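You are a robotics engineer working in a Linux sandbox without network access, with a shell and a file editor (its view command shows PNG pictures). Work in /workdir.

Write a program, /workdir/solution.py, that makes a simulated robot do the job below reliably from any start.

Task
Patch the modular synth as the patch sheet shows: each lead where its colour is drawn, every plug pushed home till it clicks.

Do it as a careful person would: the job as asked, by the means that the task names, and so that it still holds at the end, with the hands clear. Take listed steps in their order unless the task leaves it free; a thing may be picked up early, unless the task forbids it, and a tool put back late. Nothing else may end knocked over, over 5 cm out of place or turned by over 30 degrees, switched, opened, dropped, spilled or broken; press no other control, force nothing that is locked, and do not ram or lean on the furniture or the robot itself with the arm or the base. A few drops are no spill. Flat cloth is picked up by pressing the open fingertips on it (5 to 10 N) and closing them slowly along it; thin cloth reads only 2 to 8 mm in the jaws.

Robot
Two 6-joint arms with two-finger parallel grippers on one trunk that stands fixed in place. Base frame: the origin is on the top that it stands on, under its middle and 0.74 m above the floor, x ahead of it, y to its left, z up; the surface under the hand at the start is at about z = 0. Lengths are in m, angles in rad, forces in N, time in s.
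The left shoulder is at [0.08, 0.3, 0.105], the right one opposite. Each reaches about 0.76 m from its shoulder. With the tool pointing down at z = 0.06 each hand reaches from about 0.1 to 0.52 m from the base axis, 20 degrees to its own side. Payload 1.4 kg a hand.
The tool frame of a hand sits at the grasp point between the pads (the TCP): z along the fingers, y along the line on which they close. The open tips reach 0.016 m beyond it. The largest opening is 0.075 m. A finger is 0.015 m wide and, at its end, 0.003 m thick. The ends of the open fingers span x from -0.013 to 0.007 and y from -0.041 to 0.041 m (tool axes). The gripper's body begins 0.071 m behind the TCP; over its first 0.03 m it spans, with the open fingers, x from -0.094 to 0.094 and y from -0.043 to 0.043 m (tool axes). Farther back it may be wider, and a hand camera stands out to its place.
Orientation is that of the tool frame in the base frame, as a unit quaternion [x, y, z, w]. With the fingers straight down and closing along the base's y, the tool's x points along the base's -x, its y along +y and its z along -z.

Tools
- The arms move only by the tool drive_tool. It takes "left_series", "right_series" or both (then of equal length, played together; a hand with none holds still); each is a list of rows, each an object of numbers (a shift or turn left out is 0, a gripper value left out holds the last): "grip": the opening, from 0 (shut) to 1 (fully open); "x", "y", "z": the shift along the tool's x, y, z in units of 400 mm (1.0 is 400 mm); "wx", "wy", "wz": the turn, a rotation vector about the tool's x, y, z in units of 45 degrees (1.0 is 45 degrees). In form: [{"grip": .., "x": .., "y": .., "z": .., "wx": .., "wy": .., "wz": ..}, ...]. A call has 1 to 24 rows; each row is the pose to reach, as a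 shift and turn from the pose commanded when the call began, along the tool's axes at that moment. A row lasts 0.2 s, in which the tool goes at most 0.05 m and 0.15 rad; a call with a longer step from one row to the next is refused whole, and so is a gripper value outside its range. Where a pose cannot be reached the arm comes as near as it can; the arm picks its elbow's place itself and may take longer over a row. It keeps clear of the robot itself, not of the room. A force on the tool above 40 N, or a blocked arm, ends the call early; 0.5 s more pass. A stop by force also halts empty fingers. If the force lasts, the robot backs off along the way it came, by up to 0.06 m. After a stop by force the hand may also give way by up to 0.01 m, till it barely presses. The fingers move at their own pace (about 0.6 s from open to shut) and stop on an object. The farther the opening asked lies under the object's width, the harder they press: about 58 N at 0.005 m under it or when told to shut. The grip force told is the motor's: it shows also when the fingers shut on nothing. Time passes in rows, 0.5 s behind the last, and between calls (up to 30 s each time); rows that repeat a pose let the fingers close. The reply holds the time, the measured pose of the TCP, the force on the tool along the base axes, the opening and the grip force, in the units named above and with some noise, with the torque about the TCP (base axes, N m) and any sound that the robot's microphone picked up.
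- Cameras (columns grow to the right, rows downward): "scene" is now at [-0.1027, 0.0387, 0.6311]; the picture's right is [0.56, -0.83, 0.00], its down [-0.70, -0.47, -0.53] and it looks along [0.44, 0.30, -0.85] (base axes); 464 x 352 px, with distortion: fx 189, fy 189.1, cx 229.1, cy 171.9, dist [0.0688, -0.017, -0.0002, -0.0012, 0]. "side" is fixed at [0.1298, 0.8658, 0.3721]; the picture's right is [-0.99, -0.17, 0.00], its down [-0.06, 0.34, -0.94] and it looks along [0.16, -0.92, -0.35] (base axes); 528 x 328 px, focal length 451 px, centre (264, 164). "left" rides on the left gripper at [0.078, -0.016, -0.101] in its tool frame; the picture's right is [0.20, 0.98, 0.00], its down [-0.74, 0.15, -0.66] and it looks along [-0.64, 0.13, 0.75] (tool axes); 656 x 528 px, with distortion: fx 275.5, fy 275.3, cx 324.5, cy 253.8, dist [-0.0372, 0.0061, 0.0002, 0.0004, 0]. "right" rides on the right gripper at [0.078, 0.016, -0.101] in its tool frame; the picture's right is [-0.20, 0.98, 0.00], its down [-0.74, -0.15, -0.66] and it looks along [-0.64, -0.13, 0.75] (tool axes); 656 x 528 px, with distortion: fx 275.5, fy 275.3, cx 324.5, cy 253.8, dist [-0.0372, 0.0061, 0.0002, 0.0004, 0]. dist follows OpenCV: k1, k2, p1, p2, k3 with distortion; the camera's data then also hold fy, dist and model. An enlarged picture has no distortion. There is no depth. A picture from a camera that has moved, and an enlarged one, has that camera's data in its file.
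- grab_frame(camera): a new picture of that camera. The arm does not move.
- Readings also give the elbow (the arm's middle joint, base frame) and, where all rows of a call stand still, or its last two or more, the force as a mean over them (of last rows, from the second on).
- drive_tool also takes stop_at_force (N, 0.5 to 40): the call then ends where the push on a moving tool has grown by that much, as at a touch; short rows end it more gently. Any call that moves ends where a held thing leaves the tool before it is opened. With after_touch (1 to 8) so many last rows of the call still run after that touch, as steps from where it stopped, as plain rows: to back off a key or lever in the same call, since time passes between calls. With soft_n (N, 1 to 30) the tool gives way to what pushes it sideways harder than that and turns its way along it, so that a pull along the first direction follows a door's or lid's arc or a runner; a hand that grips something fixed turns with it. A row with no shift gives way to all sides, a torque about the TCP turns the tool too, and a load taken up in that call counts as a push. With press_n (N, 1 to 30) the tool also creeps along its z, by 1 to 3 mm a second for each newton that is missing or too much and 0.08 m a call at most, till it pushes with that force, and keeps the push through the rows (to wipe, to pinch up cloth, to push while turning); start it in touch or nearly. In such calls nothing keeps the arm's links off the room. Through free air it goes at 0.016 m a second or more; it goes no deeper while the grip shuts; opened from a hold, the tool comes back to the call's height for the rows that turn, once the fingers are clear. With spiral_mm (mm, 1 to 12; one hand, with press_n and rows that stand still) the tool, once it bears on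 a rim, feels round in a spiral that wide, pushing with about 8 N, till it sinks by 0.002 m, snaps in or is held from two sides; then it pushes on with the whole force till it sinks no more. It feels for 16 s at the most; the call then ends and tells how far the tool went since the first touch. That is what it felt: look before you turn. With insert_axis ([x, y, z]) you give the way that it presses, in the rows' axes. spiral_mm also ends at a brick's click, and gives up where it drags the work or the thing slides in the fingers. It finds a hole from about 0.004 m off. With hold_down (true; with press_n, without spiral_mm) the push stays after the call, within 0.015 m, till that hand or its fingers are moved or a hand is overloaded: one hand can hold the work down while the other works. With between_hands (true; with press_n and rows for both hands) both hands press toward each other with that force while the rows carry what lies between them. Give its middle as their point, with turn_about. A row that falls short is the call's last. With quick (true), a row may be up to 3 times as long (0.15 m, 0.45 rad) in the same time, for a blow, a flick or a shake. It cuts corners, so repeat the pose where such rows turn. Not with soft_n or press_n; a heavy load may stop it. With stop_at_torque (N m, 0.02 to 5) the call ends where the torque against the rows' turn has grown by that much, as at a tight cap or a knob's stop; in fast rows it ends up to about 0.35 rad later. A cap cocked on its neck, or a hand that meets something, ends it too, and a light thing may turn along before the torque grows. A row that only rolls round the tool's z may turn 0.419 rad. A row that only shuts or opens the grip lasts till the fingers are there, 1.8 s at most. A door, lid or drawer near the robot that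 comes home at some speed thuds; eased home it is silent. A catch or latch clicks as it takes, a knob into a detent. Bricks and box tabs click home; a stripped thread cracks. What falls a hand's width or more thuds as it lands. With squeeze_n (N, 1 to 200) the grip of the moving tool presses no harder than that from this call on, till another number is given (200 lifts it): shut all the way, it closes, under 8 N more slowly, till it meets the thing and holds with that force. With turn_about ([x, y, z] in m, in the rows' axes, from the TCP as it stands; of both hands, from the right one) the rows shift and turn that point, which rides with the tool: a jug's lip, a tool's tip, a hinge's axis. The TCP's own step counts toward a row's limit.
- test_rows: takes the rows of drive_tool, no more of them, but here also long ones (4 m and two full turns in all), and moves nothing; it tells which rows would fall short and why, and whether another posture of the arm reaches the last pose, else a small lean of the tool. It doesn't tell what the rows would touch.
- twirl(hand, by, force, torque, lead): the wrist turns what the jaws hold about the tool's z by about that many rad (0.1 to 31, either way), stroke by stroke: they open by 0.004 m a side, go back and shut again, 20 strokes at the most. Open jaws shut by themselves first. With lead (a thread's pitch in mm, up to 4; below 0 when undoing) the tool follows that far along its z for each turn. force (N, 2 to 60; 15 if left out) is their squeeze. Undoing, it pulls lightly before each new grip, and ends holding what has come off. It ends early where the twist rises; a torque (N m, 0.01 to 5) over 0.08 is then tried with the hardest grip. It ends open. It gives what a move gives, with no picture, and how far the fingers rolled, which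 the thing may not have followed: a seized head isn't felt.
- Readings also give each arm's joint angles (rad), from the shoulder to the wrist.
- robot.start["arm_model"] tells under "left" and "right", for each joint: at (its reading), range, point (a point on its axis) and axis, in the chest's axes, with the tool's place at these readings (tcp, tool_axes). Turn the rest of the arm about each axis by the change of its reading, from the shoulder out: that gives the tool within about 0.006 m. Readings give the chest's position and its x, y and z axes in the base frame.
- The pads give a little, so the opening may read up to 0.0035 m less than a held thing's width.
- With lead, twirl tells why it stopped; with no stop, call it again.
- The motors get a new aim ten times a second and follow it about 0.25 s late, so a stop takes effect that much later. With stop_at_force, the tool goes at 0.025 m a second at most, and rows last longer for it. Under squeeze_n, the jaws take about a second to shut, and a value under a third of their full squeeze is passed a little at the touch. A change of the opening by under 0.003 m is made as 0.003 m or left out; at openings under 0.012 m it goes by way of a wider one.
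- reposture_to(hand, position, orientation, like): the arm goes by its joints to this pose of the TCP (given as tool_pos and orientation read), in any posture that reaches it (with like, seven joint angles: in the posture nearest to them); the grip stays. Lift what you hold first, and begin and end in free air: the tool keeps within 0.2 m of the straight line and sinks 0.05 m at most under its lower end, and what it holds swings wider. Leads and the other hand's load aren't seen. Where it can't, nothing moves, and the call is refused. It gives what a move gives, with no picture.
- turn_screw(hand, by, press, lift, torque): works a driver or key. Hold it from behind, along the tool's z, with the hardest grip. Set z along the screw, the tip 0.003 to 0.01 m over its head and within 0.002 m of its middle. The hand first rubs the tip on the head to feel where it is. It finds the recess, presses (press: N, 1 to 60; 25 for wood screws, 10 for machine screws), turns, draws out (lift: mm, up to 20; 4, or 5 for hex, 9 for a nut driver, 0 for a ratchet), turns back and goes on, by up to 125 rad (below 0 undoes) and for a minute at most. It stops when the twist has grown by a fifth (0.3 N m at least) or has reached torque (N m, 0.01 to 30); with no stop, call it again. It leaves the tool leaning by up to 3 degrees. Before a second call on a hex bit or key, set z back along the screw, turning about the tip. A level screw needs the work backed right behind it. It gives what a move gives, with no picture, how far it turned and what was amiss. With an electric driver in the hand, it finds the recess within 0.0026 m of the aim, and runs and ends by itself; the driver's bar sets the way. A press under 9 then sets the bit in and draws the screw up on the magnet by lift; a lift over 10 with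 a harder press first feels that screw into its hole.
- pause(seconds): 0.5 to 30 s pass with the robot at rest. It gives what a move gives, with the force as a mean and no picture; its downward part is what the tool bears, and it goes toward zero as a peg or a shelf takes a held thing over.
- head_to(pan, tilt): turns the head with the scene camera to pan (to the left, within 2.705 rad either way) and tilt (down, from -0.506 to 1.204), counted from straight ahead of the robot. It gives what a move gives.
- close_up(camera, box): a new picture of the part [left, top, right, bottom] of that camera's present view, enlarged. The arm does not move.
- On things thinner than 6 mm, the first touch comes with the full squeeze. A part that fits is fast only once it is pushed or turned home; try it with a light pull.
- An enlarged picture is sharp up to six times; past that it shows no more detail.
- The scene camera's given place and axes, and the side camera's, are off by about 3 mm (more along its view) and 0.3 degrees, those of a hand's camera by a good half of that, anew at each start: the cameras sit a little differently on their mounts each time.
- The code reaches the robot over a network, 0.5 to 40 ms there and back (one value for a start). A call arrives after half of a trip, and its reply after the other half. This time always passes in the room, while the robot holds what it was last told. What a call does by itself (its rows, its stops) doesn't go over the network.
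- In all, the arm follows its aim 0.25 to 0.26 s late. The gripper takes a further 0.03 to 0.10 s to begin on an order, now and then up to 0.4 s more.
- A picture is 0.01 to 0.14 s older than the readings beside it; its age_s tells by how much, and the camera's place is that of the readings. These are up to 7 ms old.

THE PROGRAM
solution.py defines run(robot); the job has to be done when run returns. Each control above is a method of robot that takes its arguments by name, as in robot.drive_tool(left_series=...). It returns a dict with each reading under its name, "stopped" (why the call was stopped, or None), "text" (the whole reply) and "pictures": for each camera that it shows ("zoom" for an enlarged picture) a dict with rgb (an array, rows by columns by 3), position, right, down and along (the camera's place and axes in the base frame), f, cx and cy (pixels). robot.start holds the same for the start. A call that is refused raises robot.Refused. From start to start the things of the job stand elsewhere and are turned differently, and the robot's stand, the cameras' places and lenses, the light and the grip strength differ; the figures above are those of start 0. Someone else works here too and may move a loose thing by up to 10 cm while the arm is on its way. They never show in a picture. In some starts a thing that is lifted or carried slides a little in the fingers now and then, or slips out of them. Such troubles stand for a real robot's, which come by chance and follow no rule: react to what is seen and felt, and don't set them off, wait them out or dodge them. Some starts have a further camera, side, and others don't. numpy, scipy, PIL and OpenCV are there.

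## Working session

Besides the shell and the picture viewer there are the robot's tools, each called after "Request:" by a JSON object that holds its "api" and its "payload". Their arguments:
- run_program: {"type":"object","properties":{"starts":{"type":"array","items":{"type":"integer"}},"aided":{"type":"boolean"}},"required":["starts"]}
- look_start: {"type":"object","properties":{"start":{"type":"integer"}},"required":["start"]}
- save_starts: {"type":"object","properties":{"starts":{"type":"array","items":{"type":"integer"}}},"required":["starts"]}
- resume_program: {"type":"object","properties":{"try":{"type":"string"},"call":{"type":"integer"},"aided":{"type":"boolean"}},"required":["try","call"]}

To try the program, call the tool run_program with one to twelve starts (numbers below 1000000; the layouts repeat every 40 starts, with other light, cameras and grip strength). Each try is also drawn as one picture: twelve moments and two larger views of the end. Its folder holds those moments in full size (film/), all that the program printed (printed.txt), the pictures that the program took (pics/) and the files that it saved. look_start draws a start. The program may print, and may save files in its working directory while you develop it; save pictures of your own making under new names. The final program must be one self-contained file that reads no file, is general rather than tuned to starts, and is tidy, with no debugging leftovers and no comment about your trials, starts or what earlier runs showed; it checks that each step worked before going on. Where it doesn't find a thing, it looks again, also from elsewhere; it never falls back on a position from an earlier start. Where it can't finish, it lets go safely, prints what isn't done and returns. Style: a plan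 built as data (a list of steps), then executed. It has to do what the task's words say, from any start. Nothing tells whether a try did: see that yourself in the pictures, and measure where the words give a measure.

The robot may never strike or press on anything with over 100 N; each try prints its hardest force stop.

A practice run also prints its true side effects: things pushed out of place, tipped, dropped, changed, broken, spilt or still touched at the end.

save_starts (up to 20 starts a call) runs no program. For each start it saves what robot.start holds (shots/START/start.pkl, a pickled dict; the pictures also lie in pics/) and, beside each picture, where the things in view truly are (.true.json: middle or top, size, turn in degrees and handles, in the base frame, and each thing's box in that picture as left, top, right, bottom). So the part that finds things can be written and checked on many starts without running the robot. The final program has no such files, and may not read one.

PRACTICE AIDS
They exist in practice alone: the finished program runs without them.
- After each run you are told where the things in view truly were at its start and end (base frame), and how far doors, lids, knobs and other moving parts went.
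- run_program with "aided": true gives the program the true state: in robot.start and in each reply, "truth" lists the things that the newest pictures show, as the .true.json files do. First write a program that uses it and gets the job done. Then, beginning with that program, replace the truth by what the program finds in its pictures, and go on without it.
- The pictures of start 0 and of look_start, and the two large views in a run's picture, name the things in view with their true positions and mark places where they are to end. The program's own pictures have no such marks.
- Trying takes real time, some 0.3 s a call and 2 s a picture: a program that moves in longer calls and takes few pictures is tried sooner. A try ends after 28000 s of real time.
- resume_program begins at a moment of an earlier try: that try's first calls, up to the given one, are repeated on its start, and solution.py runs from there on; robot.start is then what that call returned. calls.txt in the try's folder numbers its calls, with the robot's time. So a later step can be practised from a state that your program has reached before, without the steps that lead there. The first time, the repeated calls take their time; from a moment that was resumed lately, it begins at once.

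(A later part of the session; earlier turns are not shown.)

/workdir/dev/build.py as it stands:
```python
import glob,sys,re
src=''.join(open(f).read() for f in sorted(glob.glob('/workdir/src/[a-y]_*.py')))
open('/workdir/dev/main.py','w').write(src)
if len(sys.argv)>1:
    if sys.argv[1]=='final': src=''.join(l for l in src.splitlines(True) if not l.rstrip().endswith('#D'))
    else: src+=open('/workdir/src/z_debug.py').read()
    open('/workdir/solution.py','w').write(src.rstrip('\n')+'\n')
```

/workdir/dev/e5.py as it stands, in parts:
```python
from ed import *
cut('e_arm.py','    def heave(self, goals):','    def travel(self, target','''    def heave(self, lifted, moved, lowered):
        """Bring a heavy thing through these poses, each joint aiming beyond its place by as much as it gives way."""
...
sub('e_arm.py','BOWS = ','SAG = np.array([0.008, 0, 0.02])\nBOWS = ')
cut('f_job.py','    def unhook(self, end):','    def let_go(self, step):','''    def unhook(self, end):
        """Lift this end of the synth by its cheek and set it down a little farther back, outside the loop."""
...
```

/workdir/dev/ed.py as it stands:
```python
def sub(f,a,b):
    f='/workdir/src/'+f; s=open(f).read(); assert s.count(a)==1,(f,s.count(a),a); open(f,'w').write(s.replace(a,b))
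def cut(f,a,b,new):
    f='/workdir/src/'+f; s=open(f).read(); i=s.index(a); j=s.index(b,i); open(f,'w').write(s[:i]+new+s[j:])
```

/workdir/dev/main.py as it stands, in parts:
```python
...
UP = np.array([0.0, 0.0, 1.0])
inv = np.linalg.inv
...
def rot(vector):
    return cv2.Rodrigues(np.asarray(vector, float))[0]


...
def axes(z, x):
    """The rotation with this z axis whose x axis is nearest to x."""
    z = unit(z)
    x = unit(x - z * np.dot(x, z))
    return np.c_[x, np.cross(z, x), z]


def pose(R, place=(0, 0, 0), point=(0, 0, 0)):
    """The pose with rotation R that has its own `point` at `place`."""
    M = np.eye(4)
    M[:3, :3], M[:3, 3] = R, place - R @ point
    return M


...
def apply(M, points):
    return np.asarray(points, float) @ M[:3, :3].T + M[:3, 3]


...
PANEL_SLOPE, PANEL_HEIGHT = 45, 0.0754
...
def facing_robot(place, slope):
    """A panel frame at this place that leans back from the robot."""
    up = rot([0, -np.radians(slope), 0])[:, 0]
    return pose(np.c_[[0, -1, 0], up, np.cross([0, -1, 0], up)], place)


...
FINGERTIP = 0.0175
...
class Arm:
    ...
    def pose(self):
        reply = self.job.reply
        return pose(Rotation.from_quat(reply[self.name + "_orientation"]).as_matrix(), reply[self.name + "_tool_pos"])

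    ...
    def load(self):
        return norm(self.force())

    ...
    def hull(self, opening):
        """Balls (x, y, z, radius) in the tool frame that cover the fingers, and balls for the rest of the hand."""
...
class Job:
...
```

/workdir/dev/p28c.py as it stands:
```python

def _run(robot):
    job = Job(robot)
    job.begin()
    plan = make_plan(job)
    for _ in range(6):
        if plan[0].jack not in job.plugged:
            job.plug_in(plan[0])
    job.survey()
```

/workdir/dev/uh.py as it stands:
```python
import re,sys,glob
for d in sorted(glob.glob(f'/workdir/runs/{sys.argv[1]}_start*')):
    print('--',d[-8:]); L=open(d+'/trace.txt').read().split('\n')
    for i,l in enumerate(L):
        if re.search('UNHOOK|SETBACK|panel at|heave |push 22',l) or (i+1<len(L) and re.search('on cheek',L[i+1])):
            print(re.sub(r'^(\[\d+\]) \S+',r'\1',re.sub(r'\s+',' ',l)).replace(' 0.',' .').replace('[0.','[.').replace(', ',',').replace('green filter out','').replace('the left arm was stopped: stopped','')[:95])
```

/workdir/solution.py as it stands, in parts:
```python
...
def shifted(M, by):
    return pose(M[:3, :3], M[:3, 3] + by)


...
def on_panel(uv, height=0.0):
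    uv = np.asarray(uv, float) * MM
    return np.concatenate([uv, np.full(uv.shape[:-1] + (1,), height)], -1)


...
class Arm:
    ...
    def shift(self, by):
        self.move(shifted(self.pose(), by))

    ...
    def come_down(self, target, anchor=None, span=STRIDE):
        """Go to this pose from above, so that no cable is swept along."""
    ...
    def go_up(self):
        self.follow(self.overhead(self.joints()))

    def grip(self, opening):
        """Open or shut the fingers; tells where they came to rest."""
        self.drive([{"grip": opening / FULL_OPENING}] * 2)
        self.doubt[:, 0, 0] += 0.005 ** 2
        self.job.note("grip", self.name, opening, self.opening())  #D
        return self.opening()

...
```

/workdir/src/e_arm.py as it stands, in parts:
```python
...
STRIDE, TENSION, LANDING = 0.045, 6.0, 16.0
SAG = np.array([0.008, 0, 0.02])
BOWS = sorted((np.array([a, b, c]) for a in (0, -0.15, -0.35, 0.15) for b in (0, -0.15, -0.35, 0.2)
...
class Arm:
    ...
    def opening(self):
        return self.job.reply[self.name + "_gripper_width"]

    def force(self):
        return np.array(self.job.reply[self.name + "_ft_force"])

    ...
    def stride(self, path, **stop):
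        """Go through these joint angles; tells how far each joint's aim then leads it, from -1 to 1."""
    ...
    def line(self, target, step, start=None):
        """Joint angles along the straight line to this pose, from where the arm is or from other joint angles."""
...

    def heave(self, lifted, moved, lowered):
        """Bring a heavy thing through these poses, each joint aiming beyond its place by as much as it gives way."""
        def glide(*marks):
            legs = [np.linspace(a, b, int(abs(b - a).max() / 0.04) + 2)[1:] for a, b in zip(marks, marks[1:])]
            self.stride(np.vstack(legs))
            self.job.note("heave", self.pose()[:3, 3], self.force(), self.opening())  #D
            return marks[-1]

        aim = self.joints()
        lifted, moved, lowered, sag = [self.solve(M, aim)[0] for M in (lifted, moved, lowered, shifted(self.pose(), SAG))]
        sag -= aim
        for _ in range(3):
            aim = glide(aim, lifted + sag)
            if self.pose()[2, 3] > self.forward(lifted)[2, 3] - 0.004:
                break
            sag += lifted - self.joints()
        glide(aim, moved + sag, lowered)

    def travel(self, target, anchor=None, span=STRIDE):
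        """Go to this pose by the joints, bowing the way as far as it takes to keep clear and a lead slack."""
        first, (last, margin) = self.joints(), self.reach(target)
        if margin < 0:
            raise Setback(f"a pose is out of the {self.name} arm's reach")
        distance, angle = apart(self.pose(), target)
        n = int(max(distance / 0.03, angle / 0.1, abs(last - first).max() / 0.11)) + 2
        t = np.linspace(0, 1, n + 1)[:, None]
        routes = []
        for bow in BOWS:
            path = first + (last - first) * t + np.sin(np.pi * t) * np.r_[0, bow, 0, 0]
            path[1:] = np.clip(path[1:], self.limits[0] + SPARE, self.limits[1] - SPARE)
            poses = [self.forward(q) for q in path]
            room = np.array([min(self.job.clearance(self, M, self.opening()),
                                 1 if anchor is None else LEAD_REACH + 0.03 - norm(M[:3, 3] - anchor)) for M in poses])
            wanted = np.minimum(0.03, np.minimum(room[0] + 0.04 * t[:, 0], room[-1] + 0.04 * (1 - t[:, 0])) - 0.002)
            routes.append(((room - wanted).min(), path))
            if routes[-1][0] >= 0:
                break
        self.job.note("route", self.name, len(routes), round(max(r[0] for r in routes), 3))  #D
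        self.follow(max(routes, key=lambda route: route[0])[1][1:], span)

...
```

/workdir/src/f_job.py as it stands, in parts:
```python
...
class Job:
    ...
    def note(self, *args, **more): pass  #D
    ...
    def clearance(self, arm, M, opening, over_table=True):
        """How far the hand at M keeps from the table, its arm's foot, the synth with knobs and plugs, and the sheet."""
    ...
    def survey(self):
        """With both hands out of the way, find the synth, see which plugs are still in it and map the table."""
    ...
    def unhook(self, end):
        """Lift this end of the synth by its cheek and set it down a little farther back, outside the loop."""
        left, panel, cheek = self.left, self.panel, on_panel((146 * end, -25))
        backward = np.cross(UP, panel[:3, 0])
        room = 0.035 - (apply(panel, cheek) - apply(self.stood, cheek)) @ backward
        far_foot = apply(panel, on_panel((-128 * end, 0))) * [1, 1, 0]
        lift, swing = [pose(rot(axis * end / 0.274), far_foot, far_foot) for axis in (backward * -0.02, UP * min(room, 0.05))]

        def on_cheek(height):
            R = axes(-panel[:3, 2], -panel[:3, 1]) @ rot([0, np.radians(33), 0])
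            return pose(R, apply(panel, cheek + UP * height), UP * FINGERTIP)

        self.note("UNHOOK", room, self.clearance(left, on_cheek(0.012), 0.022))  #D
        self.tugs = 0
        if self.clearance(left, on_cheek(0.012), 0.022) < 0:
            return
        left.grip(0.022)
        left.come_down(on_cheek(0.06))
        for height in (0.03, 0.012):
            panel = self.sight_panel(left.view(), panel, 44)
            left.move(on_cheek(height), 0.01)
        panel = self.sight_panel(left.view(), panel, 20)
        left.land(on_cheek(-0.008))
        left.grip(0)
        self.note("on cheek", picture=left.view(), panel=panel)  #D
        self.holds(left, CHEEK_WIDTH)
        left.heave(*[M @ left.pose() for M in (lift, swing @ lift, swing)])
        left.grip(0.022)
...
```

Request:
{"api": "run_program", "payload": {"starts": [28,108,148]}}

```text
start 28: the program ran to its end; ended at 187 s after 193 calls; force stops 0; side effects: none; picture: runs/048_start28/film.png
truly, at the start (base frame, m): yellow synth lead middle [0.273, 0.423, 0.003]; yellow patch plug middle [0.238, 0.324, 0.006], turned 152.0 degrees; yellow patch plug middle [0.276, 0.318, 0.006], turned 32.0 degrees; red synth lead middle [0.19, -0.037, 0.003]; red patch plug middle [0.2, 0.068, 0.006], turned 153.0 degrees; red patch plug middle [0.237, 0.058, 0.006], turned 7.0 degrees; blue synth lead middle [0.266, -0.034, 0.003]; blue patch plug middle [0.301, 0.065, 0.006], turned -15.0 degrees; blue patch plug middle [0.334, 0.047, 0.006], turned 35.0 degrees; green synth lead middle [0.365, 0.288, 0.002]; green patch plug middle [0.295, 0.209, 0.006], turned -23.0 degrees; green patch plug middle [0.327, 0.189, 0.006], turned 105.0 degrees; sequencer knob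 middle [0.454, 0.316, 0.103], turned to 135.0 degrees (shut 0.0, open 270.0); oscillator knob middle [0.453, 0.26, 0.103], turned to 0.0 degrees (shut 0.0, open 270.0); filter knob middle [0.452, 0.204, 0.103], turned to 270.0 degrees (shut 0.0, open 270.0); modular synth middle [0.449, 0.204, 0.063], turned -91.0 degrees
truly, at the end (base frame, m): yellow synth lead middle [0.273, 0.423, 0.003]; yellow patch plug middle [0.236, 0.324, 0.006], turned 160.0 degrees; yellow patch plug middle [0.276, 0.318, 0.006], turned 35.0 degrees; red synth lead middle [0.19, -0.037, 0.003]; red patch plug middle [0.2, 0.068, 0.006], turned 153.0 degrees; red patch plug middle [0.237, 0.058, 0.006], turned 7.0 degrees; blue synth lead middle [0.266, -0.034, 0.003]; blue patch plug middle [0.301, 0.065, 0.006], turned -15.0 degrees; blue patch plug middle [0.334, 0.047, 0.006], turned 35.0 degrees; green synth lead middle [0.311, 0.254, 0.067]; green patch plug middle [0.406, 0.197, 0.053], turned -68.0 degrees; green patch plug middle [0.248, 0.197, 0.009], turned -54.0 degrees; white piano key middle [0.309, -0.264, 0.008], turned -91.0 degrees; white piano key middle [0.309, -0.213, 0.008], turned -90.0 degrees; white piano key middle [0.308, -0.162, 0.008], turned -90.0 degrees; white piano key middle [0.306, -0.111, 0.008], turned -90.0 degrees
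truly, parts that move: sequencer knob turns from 0 (shut) to 270 (open) degrees: 135 at the start, 133.6 to 135 on the way, 133.6 at the end; oscillator knob turns from 0 (shut) to 270 (open) degrees: 0 at the start, 0 to 0 on the way, 0 at the end; filter knob turns from 0 (shut) to 270 (open) degrees: 270 at the start, 270 to 270 on the way, 270 at the end; wobbler knob turns from 0 (shut) to 270 (open) degrees: 135 at the start, 135 to 135 on the way, 135 at the end; output knob turns from 0 (shut) to 270 (open) degrees: 0 at the start, 0 to 0 on the way, 0 at the end
green into filter out: something holds the left hand back
green into filter out: the left arm was stopped: stopped in row 7 (left hand): the held thing left the tool; the commanded pose is now the measured one

start 108: the program ran to its end; ended at 181 s after 184 calls; force stops 0; side effects: none; picture: runs/048_start108/film.png
truly, at the start (base frame, m): yellow synth lead middle [0.273, 0.423, 0.003]; yellow patch plug middle [0.238, 0.324, 0.006], turned 152.0 degrees; yellow patch plug middle [0.276, 0.318, 0.006], turned 32.0 degrees; red synth lead middle [0.19, -0.037, 0.003]; red patch plug middle [0.2, 0.068, 0.006], turned 153.0 degrees; red patch plug middle [0.237, 0.058, 0.006], turned 7.0 degrees; blue synth lead middle [0.266, -0.034, 0.003]; blue patch plug middle [0.301, 0.065, 0.006], turned -15.0 degrees; blue patch plug middle [0.334, 0.047, 0.006], turned 35.0 degrees; green synth lead middle [0.365, 0.288, 0.002]; green patch plug middle [0.295, 0.209, 0.006], turned -23.0 degrees; green patch plug middle [0.327, 0.189, 0.006], turned 105.0 degrees; sequencer knob middle [0.454, 0.316, 0.103], turned to 135.0 degrees (shut 0.0, open 270.0); oscillator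 knob middle [0.453, 0.26, 0.103], turned to 0.0 degrees (shut 0.0, open 270.0); filter knob middle [0.452, 0.204, 0.103], turned to 270.0 degrees (shut 0.0, open 270.0); modular synth middle [0.449, 0.204, 0.063], turned -91.0 degrees
truly, at the end (base frame, m): yellow synth lead middle [0.273, 0.423, 0.003]; yellow patch plug middle [0.238, 0.324, 0.006], turned 152.0 degrees; yellow patch plug middle [0.276, 0.318, 0.006], turned 32.0 degrees; red synth lead middle [0.19, -0.037, 0.003]; red patch plug middle [0.2, 0.068, 0.006], turned 153.0 degrees; red patch plug middle [0.237, 0.058, 0.006], turned 7.0 degrees; blue synth lead middle [0.266, -0.034, 0.003]; blue patch plug middle [0.301, 0.065, 0.006], turned -15.0 degrees; blue patch plug middle [0.334, 0.047, 0.006], turned 35.0 degrees; green synth lead middle [0.284, 0.21, 0.029]; green patch plug middle [0.396, 0.189, 0.053], turned -51.0 degrees; green patch plug middle [0.307, 0.141, 0.006], turned 24.0 degrees; white piano key middle [0.309, -0.264, 0.008], turned -91.0 degrees; white piano key middle [0.309, -0.213, 0.008], turned -90.0 degrees; white piano key middle [0.308, -0.162, 0.008], turned -90.0 degrees; sequencer knob middle [0.452, 0.314, 0.103], turned to 135.1 degrees (shut 0.0, open 270.0)
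truly, parts that move: sequencer knob turns from 0 (shut) to 270 (open) degrees: 135 at the start, 134.9 to 135.1 on the way, 135.1 at the end; oscillator knob turns from 0 (shut) to 270 (open) degrees: 0 at the start, 0 to 0 on the way, 0 at the end; filter knob turns from 0 (shut) to 270 (open) degrees: 270 at the start, 270 to 270 on the way, 270 at the end; wobbler knob turns from 0 (shut) to 270 (open) degrees: 135 at the start, 135 to 135 on the way, 135 at the end; output knob turns from 0 (shut) to 270 (open) degrees: 0 at the start, 0 to 0 on the way, 0 at the end
green into filter out: something holds the left hand back

start 148: the program ran to its end; ended at 190 s after 195 calls; force stops 0; side effects: none; picture: runs/048_start148/film.png
truly, at the start (base frame, m): yellow synth lead middle [0.273, 0.423, 0.003]; yellow patch plug middle [0.238, 0.324, 0.006], turned 152.0 degrees; yellow patch plug middle [0.276, 0.318, 0.006], turned 32.0 degrees; red synth lead middle [0.19, -0.037, 0.003]; red patch plug middle [0.2, 0.068, 0.006], turned 153.0 degrees; red patch plug middle [0.237, 0.058, 0.006], turned 7.0 degrees; blue synth lead middle [0.266, -0.034, 0.003]; blue patch plug middle [0.301, 0.065, 0.006], turned -15.0 degrees; blue patch plug middle [0.334, 0.047, 0.006], turned 35.0 degrees; green synth lead middle [0.365, 0.288, 0.002]; green patch plug middle [0.295, 0.209, 0.006], turned -23.0 degrees; green patch plug middle [0.327, 0.189, 0.006], turned 105.0 degrees; sequencer knob middle [0.454, 0.316, 0.103], turned to 135.0 degrees (shut 0.0, open 270.0); oscillator knob middle [0.453, 0.26, 0.103], turned to 0.0 degrees (shut 0.0, open 270.0); filter knob middle [0.452, 0.204, 0.103], turned to 270.0 degrees (shut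 0.0, open 270.0); modular synth middle [0.449, 0.204, 0.063], turned -91.0 degrees
truly, at the end (base frame, m): yellow synth lead middle [0.273, 0.423, 0.003]; yellow patch plug middle [0.238, 0.324, 0.006], turned 152.0 degrees; yellow patch plug middle [0.276, 0.318, 0.006], turned 32.0 degrees; red synth lead middle [0.19, -0.037, 0.003]; red patch plug middle [0.2, 0.068, 0.006], turned 153.0 degrees; red patch plug middle [0.237, 0.058, 0.006], turned 7.0 degrees; blue synth lead middle [0.266, -0.034, 0.003]; blue patch plug middle [0.301, 0.065, 0.006], turned -15.0 degrees; blue patch plug middle [0.334, 0.047, 0.006], turned 35.0 degrees; green synth lead middle [0.294, 0.246, 0.031]; green patch plug middle [0.161, 0.186, 0.006], turned 117.0 degrees; green patch plug middle [0.407, 0.198, 0.053], turned -85.0 degrees; white piano key middle [0.309, -0.264, 0.008], turned -91.0 degrees; white piano key middle [0.309, -0.213, 0.008], turned -90.0 degrees; white piano key middle [0.308, -0.162, 0.008], turned -90.0 degrees; white piano key middle [0.306, -0.111, 0.008], turned -90.0 degrees
truly, parts that move: sequencer knob turns from 0 (shut) to 270 (open) degrees: 135 at the start, 134.6 to 135 on the way, 134.6 at the end; oscillator knob turns from 0 (shut) to 270 (open) degrees: 0 at the start, 0 to 0 on the way, 0 at the end; filter knob turns from 0 (shut) to 270 (open) degrees: 270 at the start, 270 to 270 on the way, 270 at the end; wobbler knob turns from 0 (shut) to 270 (open) degrees: 135 at the start, 135 to 135 on the way, 135 at the end; output knob turns from 0 (shut) to 270 (open) degrees: 0 at the start, 0 to 0 on the way, 0 at the end
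green into filter out: something holds the left hand back
green into filter out: the left arm was stopped: stopped in row 10 (left hand): the held thing left the tool; the commanded pose is now the measured one
```

```bash
cd /workdir/dev; python3 uh.py 048 | grep -v "grip left"
```

```text
-- start108
[7] <001> panel at [.432 .204 .075] -0.7
[12] <002> panel at [.432 .204 .075] -0.8
[32] SETBACK  something holds the left hand back
[50] <009> panel at [.414 .193 .075] 7.7
[53] UNHOOK .07603448808112614 .0030579231158419807
[69] heave [.377 .329 .094] [ -3.8 1.2 -15. ] .0118
[70] heave [.417 .347 .079] [1.4 .7 3.6] .0118
[80] <011> panel at [.431 .202 .075] -0.6
[164] push 22 stopped in row 5 [1.6,-1.2,.2] heard: snap
[181] <034> panel at [.431 .202 .075] -0.5
-- start148
[7] <001> panel at [.436 .204 .075] -0.7
[13] <002> panel at [.435 .204 .075] -0.7
[33] SETBACK  something holds the left hand back
[52] <009> panel at [.432 .202 .075] .8
[55] UNHOOK .04254265926906149 .0030579231158419495
[71] heave [.406 .343 .088] [ -4.5 1.5 -15.3] .0118
[72] heave [.407 .342 .089] [ 3.9 4.4 -11.6] .0118
[73] heave [.408 .34 .096] [ .4 3.5 -14.4] .0118
[74] SETBACK   in row 10 (left hand): the held thing left the tool; the commanded pose is now t
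[85] <012> panel at [.446 .208 .075] -5.4
[176] push 22 stopped in row 6 [1.1,-0.8,.4] heard: snap
[192] <034> panel at [.446 .208 .075] -5.4
-- _start28
[7] <001> panel at [.43 .207 .075] -0.4
[12] <002> panel at [.43 .207 .075] -0.4
[31] SETBACK  something holds the left hand back
[51] <009> panel at [.429 .207 .075] -0.4
[54] UNHOOK .03578347863628223 .0030579231158420535
[70] heave [.413 .345 .088] [ -3.4 .9 -14.9] .0118
[71] heave [.413 .344 .087] [ 4.1 4.4 -11.6] .0118
[72] heave [.414 .342 .095] [ -0.3 3.8 -14.6] .0118
[73] SETBACK   in row 7 (left hand): the held thing left the tool; the commanded pose is now th
[85] <012> panel at [.439 .21 .075] -4.4
[174] push 22 stopped in row 5 [.9,-1.6,.3] heard: snap
[190] <033> panel at [.439 .21 .075] -4.4
```

```bash
cd /workdir/dev; python3 - <<'EOF'
from ed import *
sub('f_job.py','on_panel((146 * end, -25))','on_panel((146 * end, 15))')
sub('f_job.py','''        left.grip(0.022)
        left.shift(panel[:3, 2] * 0.05)
        left.go_up()
        self.survey()''','''        left.grip(0.02)
        left.shift(panel[:3, 2] * 0.05)
        left.go_up()
        self.survey()''')
sub('f_job.py','''        left.grip(0.022)
        left.come_down(on_cheek''','''        left.grip(0.02)
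        left.come_down(on_cheek''')
sub('f_job.py','''        if self.clearance(left, on_cheek(0.012), 0.022) < 0:''','''        if self.clearance(left, on_cheek(0.012), 0.02) < 0:''')
EOF
python3 build.py dev; cat p28c.py >> ../solution.py; sed -i 's/for _ in range(6):/for _ in range(6):/' p28c.py
```

```text
(no output)
```

Request:
{"api": "run_program", "payload": {"starts": [28,148,188]}}

```text
start 28: the program ran to its end; ended at 209 s after 226 calls; force stops 0; side effects: modular sequencer knob was changed; picture: runs/049_start28/film.png
truly, at the start (base frame, m): yellow synth lead middle [0.273, 0.423, 0.003]; yellow patch plug middle [0.238, 0.324, 0.006], turned 152.0 degrees; yellow patch plug middle [0.276, 0.318, 0.006], turned 32.0 degrees; red synth lead middle [0.19, -0.037, 0.003]; red patch plug middle [0.2, 0.068, 0.006], turned 153.0 degrees; red patch plug middle [0.237, 0.058, 0.006], turned 7.0 degrees; blue synth lead middle [0.266, -0.034, 0.003]; blue patch plug middle [0.301, 0.065, 0.006], turned -15.0 degrees; blue patch plug middle [0.334, 0.047, 0.006], turned 35.0 degrees; green synth lead middle [0.365, 0.288, 0.002]; green patch plug middle [0.295, 0.209, 0.006], turned -23.0 degrees; green patch plug middle [0.327, 0.189, 0.006], turned 105.0 degrees; sequencer knob middle [0.454, 0.316, 0.103], turned to 135.0 degrees (shut 0.0, open 270.0); oscillator knob middle [0.453, 0.26, 0.103], turned to 0.0 degrees (shut 0.0, open 270.0); filter knob middle [0.452, 0.204, 0.103], turned to 270.0 degrees (shut 0.0, open 270.0); modular synth middle [0.449, 0.204, 0.063], turned -91.0 degrees
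truly, at the end (base frame, m): yellow synth lead middle [0.273, 0.423, 0.003]; yellow patch plug middle [0.238, 0.324, 0.006], turned 152.0 degrees; yellow patch plug middle [0.276, 0.318, 0.006], turned 32.0 degrees; red synth lead middle [0.19, -0.037, 0.003]; red patch plug middle [0.2, 0.068, 0.006], turned 153.0 degrees; red patch plug middle [0.237, 0.058, 0.006], turned 7.0 degrees; blue synth lead middle [0.266, -0.034, 0.003]; blue patch plug middle [0.301, 0.065, 0.006], turned -15.0 degrees; blue patch plug middle [0.334, 0.047, 0.006], turned 35.0 degrees; green synth lead middle [0.338, 0.24, 0.004]; green patch plug middle [0.268, 0.13, 0.009], turned -73.0 degrees; green patch plug middle [0.325, 0.177, 0.006], turned 169.0 degrees; white piano key middle [0.309, -0.264, 0.008], turned -91.0 degrees; white piano key middle [0.309, -0.213, 0.008], turned -90.0 degrees; white piano key middle [0.308, -0.162, 0.008], turned -90.0 degrees; sequencer knob middle [0.433, 0.303, 0.103], turned to 212.6 degrees (shut 0.0, open 270.0)
truly, parts that move: sequencer knob turns from 0 (shut) to 270 (open) degrees: 135 at the start, 135 to 212.6 on the way, 212.6 at the end; oscillator knob turns from 0 (shut) to 270 (open) degrees: 0 at the start, 0 to 0 on the way, 0 at the end; filter knob turns from 0 (shut) to 270 (open) degrees: 270 at the start, 270 to 270 on the way, 270 at the end; wobbler knob turns from 0 (shut) to 270 (open) degrees: 135 at the start, 135 to 135 on the way, 135 at the end
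green into filter out: something holds the left hand back
green into filter out: the left arm was stopped: stopped in row 4 (left hand): the held thing left the tool; the commanded pose is now the measured one
green into filter out: something holds the left hand back
green into filter out: the left arm was stopped: stopped in row 8 (left hand): the held thing left the tool; the commanded pose is now the measured one
green into filter out: something holds the left hand back
green into filter out: the left arm was stopped: stopped in row 6 (left hand): the held thing left the tool; the commanded pose is now the measured one

start 148: the program ran to its end; ended at 216 s after 223 calls; force stops 0; side effects: none; picture: runs/049_start148/film.png
truly, at the start (base frame, m): yellow synth lead middle [0.273, 0.423, 0.003]; yellow patch plug middle [0.238, 0.324, 0.006], turned 152.0 degrees; yellow patch plug middle [0.276, 0.318, 0.006], turned 32.0 degrees; red synth lead middle [0.19, -0.037, 0.003]; red patch plug middle [0.2, 0.068, 0.006], turned 153.0 degrees; red patch plug middle [0.237, 0.058, 0.006], turned 7.0 degrees; blue synth lead middle [0.266, -0.034, 0.003]; blue patch plug middle [0.301, 0.065, 0.006], turned -15.0 degrees; blue patch plug middle [0.334, 0.047, 0.006], turned 35.0 degrees; green synth lead middle [0.365, 0.288, 0.002]; green patch plug middle [0.295, 0.209, 0.006], turned -23.0 degrees; green patch plug middle [0.327, 0.189, 0.006], turned 105.0 degrees; sequencer knob middle [0.454, 0.316, 0.103], turned to 135.0 degrees (shut 0.0, open 270.0); oscillator knob middle [0.453, 0.26, 0.103], turned to 0.0 degrees (shut 0.0, open 270.0); filter knob middle [0.452, 0.204, 0.103], turned to 270.0 degrees (shut 0.0, open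 270.0); modular synth middle [0.449, 0.204, 0.063], turned -91.0 degrees
truly, at the end (base frame, m): yellow synth lead middle [0.273, 0.423, 0.003]; yellow patch plug middle [0.238, 0.324, 0.006], turned 152.0 degrees; yellow patch plug middle [0.276, 0.318, 0.006], turned 32.0 degrees; red synth lead middle [0.19, -0.037, 0.003]; red patch plug middle [0.2, 0.068, 0.006], turned 153.0 degrees; red patch plug middle [0.237, 0.058, 0.006], turned 7.0 degrees; blue synth lead middle [0.266, -0.034, 0.003]; blue patch plug middle [0.301, 0.065, 0.006], turned -15.0 degrees; blue patch plug middle [0.334, 0.047, 0.006], turned 35.0 degrees; green synth lead middle [0.355, 0.29, 0.004]; green patch plug middle [0.29, 0.211, 0.006], turned -14.0 degrees; green patch plug middle [0.299, 0.203, 0.007], turned -162.0 degrees; white piano key middle [0.309, -0.264, 0.008], turned -91.0 degrees; white piano key middle [0.309, -0.213, 0.008], turned -90.0 degrees; white piano key middle [0.308, -0.162, 0.008], turned -90.0 degrees; white piano key middle [0.306, -0.111, 0.008], turned -90.0 degrees
truly, parts that move: sequencer knob turns from 0 (shut) to 270 (open) degrees: 135 at the start, 135 to 135 on the way, 135 at the end; oscillator knob turns from 0 (shut) to 270 (open) degrees: 0 at the start, 0 to 0 on the way, 0 at the end; filter knob turns from 0 (shut) to 270 (open) degrees: 270 at the start, 270 to 270 on the way, 270 at the end; wobbler knob turns from 0 (shut) to 270 (open) degrees: 135 at the start, 135 to 135 on the way, 135 at the end
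green into filter out: something holds the left hand back
green into filter out: the left arm was stopped: stopped in row 4 (left hand): the held thing left the tool; the commanded pose is now the measured one
green into filter out: something holds the left hand back
green into filter out: the left arm was stopped: stopped in row 4 (left hand): the held thing left the tool; the commanded pose is now the measured one
green into filter out: the left hand's opening reads 21.7 mm: it has no proper hold
green into filter out: the left hand's opening reads 20.1 mm: it has no proper hold

start 188: the program ran to its end; ended at 222 s after 232 calls; force stops 0; side effects: none; picture: runs/049_start188/film.png
truly, at the start (base frame, m): yellow synth lead middle [0.273, 0.423, 0.003]; yellow patch plug middle [0.238, 0.324, 0.006], turned 152.0 degrees; yellow patch plug middle [0.276, 0.318, 0.006], turned 32.0 degrees; red synth lead middle [0.19, -0.037, 0.003]; red patch plug middle [0.2, 0.068, 0.006], turned 153.0 degrees; red patch plug middle [0.237, 0.058, 0.006], turned 7.0 degrees; blue synth lead middle [0.266, -0.034, 0.003]; blue patch plug middle [0.301, 0.065, 0.006], turned -15.0 degrees; blue patch plug middle [0.334, 0.047, 0.006], turned 35.0 degrees; green synth lead middle [0.365, 0.288, 0.002]; green patch plug middle [0.295, 0.209, 0.006], turned -23.0 degrees; green patch plug middle [0.327, 0.189, 0.006], turned 105.0 degrees; sequencer knob middle [0.454, 0.316, 0.103], turned to 135.0 degrees (shut 0.0, open 270.0); oscillator knob middle [0.453, 0.26, 0.103], turned to 0.0 degrees (shut 0.0, open 270.0); filter knob middle [0.452, 0.204, 0.103], turned to 270.0 degrees (shut 0.0, open 270.0); modular synth middle [0.449, 0.204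, 0.063], turned -91.0 degrees
truly, at the end (base frame, m): yellow synth lead middle [0.273, 0.423, 0.003]; yellow patch plug middle [0.238, 0.324, 0.006], turned 152.0 degrees; yellow patch plug middle [0.276, 0.318, 0.006], turned 32.0 degrees; red synth lead middle [0.19, -0.037, 0.003]; red patch plug middle [0.2, 0.068, 0.006], turned 153.0 degrees; red patch plug middle [0.237, 0.058, 0.006], turned 7.0 degrees; blue synth lead middle [0.266, -0.034, 0.003]; blue patch plug middle [0.301, 0.065, 0.006], turned -15.0 degrees; blue patch plug middle [0.334, 0.047, 0.006], turned 35.0 degrees; green synth lead middle [0.339, 0.268, 0.006]; green patch plug middle [0.288, 0.165, 0.009], turned -91.0 degrees; green patch plug middle [0.288, 0.198, 0.008], turned -153.0 degrees; white piano key middle [0.309, -0.264, 0.008], turned -91.0 degrees; white piano key middle [0.309, -0.213, 0.008], turned -90.0 degrees; white piano key middle [0.308, -0.162, 0.008], turned -90.0 degrees; white piano key middle [0.306, -0.111, 0.008], turned -90.0 degrees
truly, parts that move: sequencer knob turns from 0 (shut) to 270 (open) degrees: 135 at the start, 135 to 135 on the way, 135 at the end; oscillator knob turns from 0 (shut) to 270 (open) degrees: 0 at the start, 0 to 0 on the way, 0 at the end; filter knob turns from 0 (shut) to 270 (open) degrees: 270 at the start, 270 to 270 on the way, 270 at the end; wobbler knob turns from 0 (shut) to 270 (open) degrees: 135 at the start, 135 to 135 on the way, 135 at the end
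green into filter out: something holds the left hand back
green into filter out: the left arm was stopped: stopped in row 4 (left hand): the held thing left the tool; the commanded pose is now the measured one
green into filter out: something holds the left hand back
green into filter out: the left arm was stopped: stopped in row 7 (left hand): the held thing left the tool; the commanded pose is now the measured one
green into filter out: something holds the left hand back
green into filter out: the left arm was stopped: stopped in row 5 (left hand): the held thing left the tool; the commanded pose is now the measured one
```

```bash
cd /workdir/dev; python3 uh.py 049 | grep -v "grip left\|<00[12]>"
```

```text
-- start148
[32] SETBACK  something holds the left hand back
[51] <009> panel at [.432 .202 .075] .9
[54] UNHOOK .04291687080242188 .007049358440495933
[69] heave [.436 .343 .115] [ -4.7 2.1 -14.6] .0118
[70] heave [.437 .343 .113] [ 3.6 4. -10.9] .0118
[71] heave [.436 .338 .125] [ 6. 4. -11.] .0118
[72] SETBACK   in row 4 (left hand): the held thing left the tool; the commanded pose is now th
[84] <012> panel at [.432 .202 .075] .5
[103] SETBACK  something holds the left hand back
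[121] <019> panel at [.432 .202 .075] .5
[124] UNHOOK .04162343064696384 .007049358440496044
[139] heave [.437 .343 .115] [ -4.5 2.7 -14.6] .0118
[140] heave [.437 .342 .114] [ 4.4 4.6 -10.8] .0118
[141] heave [.438 .338 .126] [ -0.3 2.5 -13.8] .0118
[142] SETBACK   in row 4 (left hand): the held thing left the tool; the commanded pose is now t
[154] <022> panel at [.433 .202 .075] .3
[170] SETBACK  the left hand's opening reads 21.7 mm: it has no proper hold
[187] <027> panel at [.433 .202 .075] .3
[203] SETBACK  the left hand's opening reads 20.1 mm: it has no proper hold
[220] <032> panel at [.433 .202 .075] .3
-- start188
[33] SETBACK  something holds the left hand back
[50] <009> panel at [.429 .197 .075] 5.0
[53] UNHOOK .06359223027294268 .007049358440495988
[69] heave [.416 .337 .116] [ -4.4 1.2 -14.8] .0117
[70] heave [.416 .337 .113] [ 4.6 3.9 -11. ] .0117
[71] heave [.416 .332 .126] [ 1.8 2.8 -13.1] .0117
[72] SETBACK   in row 4 (left hand): the held thing left the tool; the commanded pose is now th
[84] <012> panel at [.43 .197 .075] 4.4
[105] SETBACK  something holds the left hand back
[123] <019> panel at [.425 .193 .075] 6.5
[126] UNHOOK .07224270753712536 .007049358440496044
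[142] heave [.408 .333 .118] [ -4.5 2.9 -14.4] .0117
[143] heave [.408 .331 .119] [ 3.8 4.5 -10.2] .0117
[144] heave [.408 .328 .128] [ 2.7 2.4 -11.6] .0117
[145] SETBACK   in row 7 (left hand): the held thing left the tool; the commanded pose is now t
[157] <022> panel at [.435 .195 .075] 2.7
[177] SETBACK  something holds the left hand back
[195] <029> panel at [.43 .192 .075] 4.5
[198] UNHOOK .06203235790596122 .007049358440495988
[214] heave [.414 .332 .118] [ -4.5 2.3 -14.9] .0117
[215] heave [.415 .331 .115] [ 3.8 3.4 -11.5] .0117
[216] heave [.416 .328 .126] [ 2.2 1.5 -12.3] .0117
[217] SETBACK   in row 5 (left hand): the held thing left the tool; the commanded pose is now t
[229] <032> panel at [.437 .194 .075] 2.9
-- _start28
[32] SETBACK  something holds the left hand back
[51] <009> panel at [.424 .204 .075] 1.9
[54] UNHOOK .04648618027957426 .007049358440495988
[69] heave [.432 .343 .114] [ -4.7 2.8 -15.2] .0118
[70] SETBACK   in row 4 (left hand): the held thing left the tool; the commanded pose is now th
[81] <012> panel at [.425 .204 .075] 1.6
[103] SETBACK  something holds the left hand back
[119] <019> panel at [.397 .185 .075] 14.9
[122] UNHOOK .111063414921304 .007049358440496099
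[137] heave [.373 .318 .12 ] [ -4.8 2.1 -15.9] .0118
[138] SETBACK   in row 8 (left hand): the held thing left the tool; the commanded pose is now t
[149] <022> panel at [.416 .193 .075] 7.2
[169] SETBACK  something holds the left hand back
[190] <029> panel at [.416 .192 .075] 8.4
[193] UNHOOK .07340851390747062 .007049358440496044
[208] heave [.409 .328 .12 ] [ -5.2 2.7 -16. ] .0118
[209] heave [.409 .327 .12 ] [ 3. 3.9 -9.6] .0118
[210] heave [.409 .325 .126] [ -1.3 2.6 -13. ] .0118
[211] SETBACK   in row 6 (left hand): the held thing left the tool; the commanded pose is now t
[223] <032> panel at [.42 .193 .075] 4.8
```

```bash
cd /workdir/dev; python3 build.py; cat > t1.py <<'EOF'
import pickle
from main import *
class R:
    start=pickle.load(open('/workdir/shots/29/start.pkl','rb')); Refused=RuntimeError
job=Job(R()); L=job.left
panel=facing_robot([0.43,0.207,PANEL_HEIGHT],45)
def gap(M,op):
    f,b=L.hull(op)
    # denser fingers
    ex=[f[i]+(f[i+1]-f[i])*t for i in (0,1,2,6,7,8) for t in (0.25,0.5,0.75)]
    out=[]
    for B in (np.vstack([f,ex]),b):
        u,v,h=apply(inv(panel)@M,B[:,:3]).T
        r=np.hypot(u+0.112,v-0.032)-0.0095; z=h-0.017
        d=np.hypot(np.maximum(r,0),np.maximum(z,0))+np.minimum(np.maximum(r,z),0)-B[:,3]
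        out.append(round(d.min()*1000))
    return out
for pitch in (66,70,74,78):
  row=[]
  for v in (-60,-50,-40,-25,-10):
    M=pose(axes(-panel[:3,2],-panel[:3,1])@rot([0,np.radians(pitch-45),0]),apply(panel,on_panel((-146,v))),UP*FINGERTIP)
    row.append((v,*gap(M,0.02),gap(M,0.012)[0]))
  print(pitch,row)
EOF
python3 t1.py
```

```text
66 [(-60, 8, 13, 10), (-50, 5, 13, 7), (-40, 3, 17, 5), (-25, 1, 26, 4), (-10, 1, 27, 5)]
70 [(-60, 4, 6, 6), (-50, 0, 8, 3), (-40, -1, 13, 2), (-25, -1, 21, 3), (-10, 1, 24, 5)]
74 [(-60, 0, -1, 4), (-50, -4, 2, 0), (-40, -3, 10, 1), (-25, -1, 17, 3), (-10, 2, 22, 6)]
78 [(-60, -1, -8, 3), (-50, -4, -1, 0), (-40, -3, 8, 1), (-25, -1, 12, 3), (-10, 2, 19, 6)]
```

```bash
cd /workdir/dev; cat > e6.py <<'EOF'
from ed import *
cut('e_arm.py','    def heave(self, lifted, moved, lowered):','    def travel(self, target','''    def heave(self, lifted, moved, lowered):
        """Bring a heavy thing through these poses, aiming higher by as much as the arm gives way."""
        path = self.line(shifted(lifted, SAG), 0.008)
        self.stride(path)
        self.job.note("heave", self.pose()[:3, 3], (lifted - self.pose())[:3, 3] * 1000, self.force(), self.opening())  #D
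        sag, path = SAG + UP * (lifted - self.pose())[2, 3], path[-1:]
        for M in (shifted(lifted, sag), shifted(moved, sag), lowered):
            path += self.line(M, 0.008, path[-1])
        self.stride(path[1:])
        self.job.note("heave", self.pose()[:3, 3], self.force(), self.opening())  #D

''')
sub('e_arm.py','SAG = np.array([0.008, 0, 0.02])','SAG = np.array([0.008, 0, 0.025])')
sub('f_job.py','on_panel((146 * end, 15))','on_panel((146 * end, -27))')
sub('f_job.py','''            R = axes(-panel[:3, 2], -panel[:3, 1]) @ rot([0, np.radians(33), 0])
''','''            R = rot(UP * -0.08 * end) @ axes(-panel[:3, 2], -panel[:3, 1]) @ rot([0, np.radians(33), 0])
''')
EOF
python3 e6.py; python3 build.py dev; cat p28c.py >> ../solution.py
```

```text
(no output)
```

Request:
{"api": "run_program", "payload": {"starts": [28,148,188]}}

```text
start 28: the program ran to its end; ended at 204 s after 220 calls; force stops 0; side effects: none; picture: runs/050_start28/film.png
truly, at the start (base frame, m): yellow synth lead middle [0.273, 0.423, 0.003]; yellow patch plug middle [0.238, 0.324, 0.006], turned 152.0 degrees; yellow patch plug middle [0.276, 0.318, 0.006], turned 32.0 degrees; red synth lead middle [0.19, -0.037, 0.003]; red patch plug middle [0.2, 0.068, 0.006], turned 153.0 degrees; red patch plug middle [0.237, 0.058, 0.006], turned 7.0 degrees; blue synth lead middle [0.266, -0.034, 0.003]; blue patch plug middle [0.301, 0.065, 0.006], turned -15.0 degrees; blue patch plug middle [0.334, 0.047, 0.006], turned 35.0 degrees; green synth lead middle [0.365, 0.288, 0.002]; green patch plug middle [0.295, 0.209, 0.006], turned -23.0 degrees; green patch plug middle [0.327, 0.189, 0.006], turned 105.0 degrees; sequencer knob middle [0.454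, 0.316, 0.103], turned to 135.0 degrees (shut 0.0, open 270.0); oscillator knob middle [0.453, 0.26, 0.103], turned to 0.0 degrees (shut 0.0, open 270.0); filter knob middle [0.452, 0.204, 0.103], turned to 270.0 degrees (shut 0.0, open 270.0); modular synth middle [0.449, 0.204, 0.063], turned -91.0 degrees
truly, at the end (base frame, m): yellow synth lead middle [0.273, 0.423, 0.003]; yellow patch plug middle [0.238, 0.324, 0.006], turned 152.0 degrees; yellow patch plug middle [0.276, 0.318, 0.006], turned 32.0 degrees; red synth lead middle [0.19, -0.037, 0.003]; red patch plug middle [0.2, 0.068, 0.006], turned 153.0 degrees; red patch plug middle [0.237, 0.058, 0.006], turned 7.0 degrees; blue synth lead middle [0.266, -0.034, 0.003]; blue patch plug middle [0.301, 0.065, 0.006], turned -15.0 degrees; blue patch plug middle [0.334, 0.047, 0.006], turned 35.0 degrees; green synth lead middle [0.34, 0.266, 0.005]; green patch plug middle [0.266, 0.176, 0.008], turned -112.0 degrees; green patch plug middle [0.302, 0.187, 0.007], turned -127.0 degrees; white piano key middle [0.309, -0.264, 0.008], turned -91.0 degrees; white piano key middle [0.309, -0.213, 0.008], turned -90.0 degrees; white piano key middle [0.308, -0.162, 0.008], turned -90.0 degrees; sequencer knob middle [0.417, 0.307, 0.103], turned to 135.0 degrees (shut 0.0, open 270.0)
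truly, parts that move: sequencer knob turns from 0 (shut) to 270 (open) degrees: 135 at the start, 135 to 135 on the way, 135 at the end; oscillator knob turns from 0 (shut) to 270 (open) degrees: 0 at the start, 0 to 0 on the way, 0 at the end; filter knob turns from 0 (shut) to 270 (open) degrees: 270 at the start, 270 to 270 on the way, 270 at the end; wobbler knob turns from 0 (shut) to 270 (open) degrees: 135 at the start, 135 to 135 on the way, 135 at the end
green into filter out: something holds the left hand back
green into filter out: the left arm was stopped: stopped in row 6 (left hand): the held thing left the tool; the commanded pose is now the measured one
green into filter out: something holds the left hand back
green into filter out: the left arm was stopped: stopped in row 6 (left hand): the held thing left the tool; the commanded pose is now the measured one
green into filter out: something holds the left hand back
green into filter out: the left arm was stopped: stopped in row 6 (left hand): the held thing left the tool; the commanded pose is now the measured one

start 148: the program ran to its end; ended at 199 s after 218 calls; force stops 0; side effects: none; picture: runs/050_start148/film.png
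truly, at the start (base frame, m): yellow synth lead middle [0.273, 0.423, 0.003]; yellow patch plug middle [0.238, 0.324, 0.006], turned 152.0 degrees; yellow patch plug middle [0.276, 0.318, 0.006], turned 32.0 degrees; red synth lead middle [0.19, -0.037, 0.003]; red patch plug middle [0.2, 0.068, 0.006], turned 153.0 degrees; red patch plug middle [0.237, 0.058, 0.006], turned 7.0 degrees; blue synth lead middle [0.266, -0.034, 0.003]; blue patch plug middle [0.301, 0.065, 0.006], turned -15.0 degrees; blue patch plug middle [0.334, 0.047, 0.006], turned 35.0 degrees; green synth lead middle [0.365, 0.288, 0.002]; green patch plug middle [0.295, 0.209, 0.006], turned -23.0 degrees; green patch plug middle [0.327, 0.189, 0.006], turned 105.0 degrees; sequencer knob middle [0.454, 0.316, 0.103], turned to 135.0 degrees (shut 0.0, open 270.0); oscillator knob middle [0.453, 0.26, 0.103], turned to 0.0 degrees (shut 0.0, open 270.0); filter knob middle [0.452, 0.204, 0.103], turned to 270.0 degrees (shut 0.0, open 270.0); modular synth middle [0.449, 0.204, 0.063], turned -91.0 degrees
truly, at the end (base frame, m): yellow synth lead middle [0.273, 0.423, 0.003]; yellow patch plug middle [0.238, 0.324, 0.006], turned 152.0 degrees; yellow patch plug middle [0.276, 0.318, 0.006], turned 32.0 degrees; red synth lead middle [0.19, -0.037, 0.003]; red patch plug middle [0.2, 0.068, 0.006], turned 153.0 degrees; red patch plug middle [0.237, 0.058, 0.006], turned 7.0 degrees; blue synth lead middle [0.266, -0.034, 0.003]; blue patch plug middle [0.301, 0.065, 0.006], turned -15.0 degrees; blue patch plug middle [0.334, 0.047, 0.006], turned 35.0 degrees; green synth lead middle [0.346, 0.288, 0.005]; green patch plug middle [0.282, 0.212, 0.006], turned -10.0 degrees; green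 patch plug middle [0.296, 0.194, 0.009], turned -136.0 degrees; white piano key middle [0.309, -0.264, 0.008], turned -91.0 degrees; white piano key middle [0.309, -0.213, 0.008], turned -90.0 degrees; white piano key middle [0.308, -0.162, 0.008], turned -90.0 degrees; sequencer knob middle [0.437, 0.312, 0.103], turned to 135.0 degrees (shut 0.0, open 270.0)
truly, parts that move: sequencer knob turns from 0 (shut) to 270 (open) degrees: 135 at the start, 135 to 135 on the way, 135 at the end; oscillator knob turns from 0 (shut) to 270 (open) degrees: 0 at the start, 0 to 0 on the way, 0 at the end; filter knob turns from 0 (shut) to 270 (open) degrees: 270 at the start, 270 to 270 on the way, 270 at the end; wobbler knob turns from 0 (shut) to 270 (open) degrees: 135 at the start, 135 to 135 on the way, 135 at the end
green into filter out: something holds the left hand back
green into filter out: the left hand's opening reads 0.0 mm: it has no proper hold
green into filter out: something holds the left hand back
green into filter out: the left arm was stopped: stopped in row 6 (left hand): the held thing left the tool; the commanded pose is now the measured one
green into filter out: something holds the left hand back
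green into filter out: the left arm was stopped: stopped in row 7 (left hand): the held thing left the tool; the commanded pose is now the measured one

start 188: the program ran to its end; ended at 205 s after 224 calls; force stops 0; side effects: none; picture: runs/050_start188/film.png
truly, at the start (base frame, m): yellow synth lead middle [0.273, 0.423, 0.003]; yellow patch plug middle [0.238, 0.324, 0.006], turned 152.0 degrees; yellow patch plug middle [0.276, 0.318, 0.006], turned 32.0 degrees; red synth lead middle [0.19, -0.037, 0.003]; red patch plug middle [0.2, 0.068, 0.006], turned 153.0 degrees; red patch plug middle [0.237, 0.058, 0.006], turned 7.0 degrees; blue synth lead middle [0.266, -0.034, 0.003]; blue patch plug middle [0.301, 0.065, 0.006], turned -15.0 degrees; blue patch plug middle [0.334, 0.047, 0.006], turned 35.0 degrees; green synth lead middle [0.365, 0.288, 0.002]; green patch plug middle [0.295, 0.209, 0.006], turned -23.0 degrees; green patch plug middle [0.327, 0.189, 0.006], turned 105.0 degrees; sequencer knob middle [0.454, 0.316, 0.103], turned to 135.0 degrees (shut 0.0, open 270.0); oscillator knob middle [0.453, 0.26, 0.103], turned to 0.0 degrees (shut 0.0, open 270.0); filter knob middle [0.452, 0.204, 0.103], turned to 270.0 degrees (shut 0.0, open 270.0); modular synth middle [0.449, 0.204, 0.063], turned -91.0 degrees
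truly, at the end (base frame, m): yellow synth lead middle [0.273, 0.423, 0.003]; yellow patch plug middle [0.238, 0.324, 0.006], turned 152.0 degrees; yellow patch plug middle [0.276, 0.318, 0.006], turned 32.0 degrees; red synth lead middle [0.19, -0.037, 0.003]; red patch plug middle [0.2, 0.068, 0.006], turned 153.0 degrees; red patch plug middle [0.237, 0.058, 0.006], turned 7.0 degrees; blue synth lead middle [0.266, -0.034, 0.003]; blue patch plug middle [0.301, 0.065, 0.006], turned -15.0 degrees; blue patch plug middle [0.334, 0.047, 0.006], turned 35.0 degrees; green synth lead middle [0.352, 0.262, 0.003]; green patch plug middle [0.286, 0.161, 0.008], turned -80.0 degrees; green patch plug middle [0.326, 0.187, 0.006], turned 129.0 degrees; white piano key middle [0.309, -0.264, 0.008], turned -91.0 degrees; white piano key middle [0.309, -0.213, 0.008], turned -90.0 degrees; white piano key middle [0.308, -0.162, 0.008], turned -90.0 degrees; sequencer knob middle [0.414, 0.305, 0.103], turned to 135.0 degrees (shut 0.0, open 270.0)
truly, parts that move: sequencer knob turns from 0 (shut) to 270 (open) degrees: 135 at the start, 135 to 135 on the way, 135 at the end; oscillator knob turns from 0 (shut) to 270 (open) degrees: 0 at the start, 0 to 0 on the way, 0 at the end; filter knob turns from 0 (shut) to 270 (open) degrees: 270 at the start, 270 to 270 on the way, 270 at the end; wobbler knob turns from 0 (shut) to 270 (open) degrees: 135 at the start, 135 to 135 on the way, 135 at the end
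green into filter out: something holds the left hand back
green into filter out: the left arm was stopped: stopped in row 7 (left hand): the held thing left the tool; the commanded pose is now the measured one
green into filter out: something holds the left hand back
green into filter out: the left arm was stopped: stopped in row 7 (left hand): the held thing left the tool; the commanded pose is now the measured one
green into filter out: something holds the left hand back
green into filter out: the left arm was stopped: stopped in row 6 (left hand): the held thing left the tool; the commanded pose is now the measured one
```

```bash
cd /workdir/dev; python3 uh.py 050 | grep -v "grip left\|<00[12]>"
```

```text
-- start148
[32] SETBACK  something holds the left hand back
[51] <009> panel at [.432 .202 .075] .6
[54] UNHOOK .041950895869325155 .004735498013305655
[68] SETBACK  the left hand's opening reads .0 mm: it has no proper hold
[79] <012> panel at [.432 .202 .075] .6
[102] SETBACK  something holds the left hand back
[119] <020> panel at [.427 .199 .075] 2.9
[122] UNHOOK .05309963004886843 .004735498013305585
[137] SETBACK   in row 6 (left hand): the held thing left the tool; the commanded pose is now t
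[148] <023> panel at [.427 .199 .075] 2.7
[167] SETBACK  something holds the left hand back
[186] <030> panel at [.427 .199 .075] 3.1
[189] UNHOOK .053614825741632004 .004735498013305554
[204] SETBACK   in row 7 (left hand): the held thing left the tool; the commanded pose is now t
[215] <033> panel at [.426 .199 .075] 3.2
-- start188
[34] SETBACK  something holds the left hand back
[50] <009> panel at [.429 .197 .075] 4.9
[53] UNHOOK .06318837496010984 .004735498013305526
[68] SETBACK   in row 7 (left hand): the held thing left the tool; the commanded pose is now th
[79] <012> panel at [.429 .198 .075] 4.6
[100] SETBACK  something holds the left hand back
[120] <019> panel at [.423 .193 .075] 7.7
[123] UNHOOK .07702052697808145 .004735498013305471
[139] SETBACK   in row 7 (left hand): the held thing left the tool; the commanded pose is now t
[150] <022> panel at [.422 .193 .075] 7.8
[170] SETBACK  something holds the left hand back
[191] <029> panel at [.422 .193 .075] 7.8
[194] UNHOOK .07886131233310135 .004735498013305585
[210] SETBACK   in row 6 (left hand): the held thing left the tool; the commanded pose is now t
[221] <032> panel at [.421 .192 .075] 8.5
-- _start28
[32] SETBACK  something holds the left hand back
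[51] <009> panel at [.424 .204 .075] 2.0
[54] UNHOOK .046618134866959815 .004735498013305533
[69] SETBACK   in row 6 (left hand): the held thing left the tool; the commanded pose is now th
[80] <012> panel at [.424 .204 .075] 1.9
[102] SETBACK  something holds the left hand back
[118] <019> panel at [.411 .196 .075] 8.1
[121] UNHOOK .0773354819874881 .004735498013305575
[137] SETBACK   in row 6 (left hand): the held thing left the tool; the commanded pose is now t
[148] <022> panel at [.41 .196 .075] 8.3
[167] SETBACK  something holds the left hand back
[187] <029> panel at [.41 .196 .075] 8.3
[190] UNHOOK .07826104804552952 .004735498013305592
[206] SETBACK   in row 6 (left hand): the held thing left the tool; the commanded pose is now t
[217] <032> panel at [.41 .196 .075] 8.1
```

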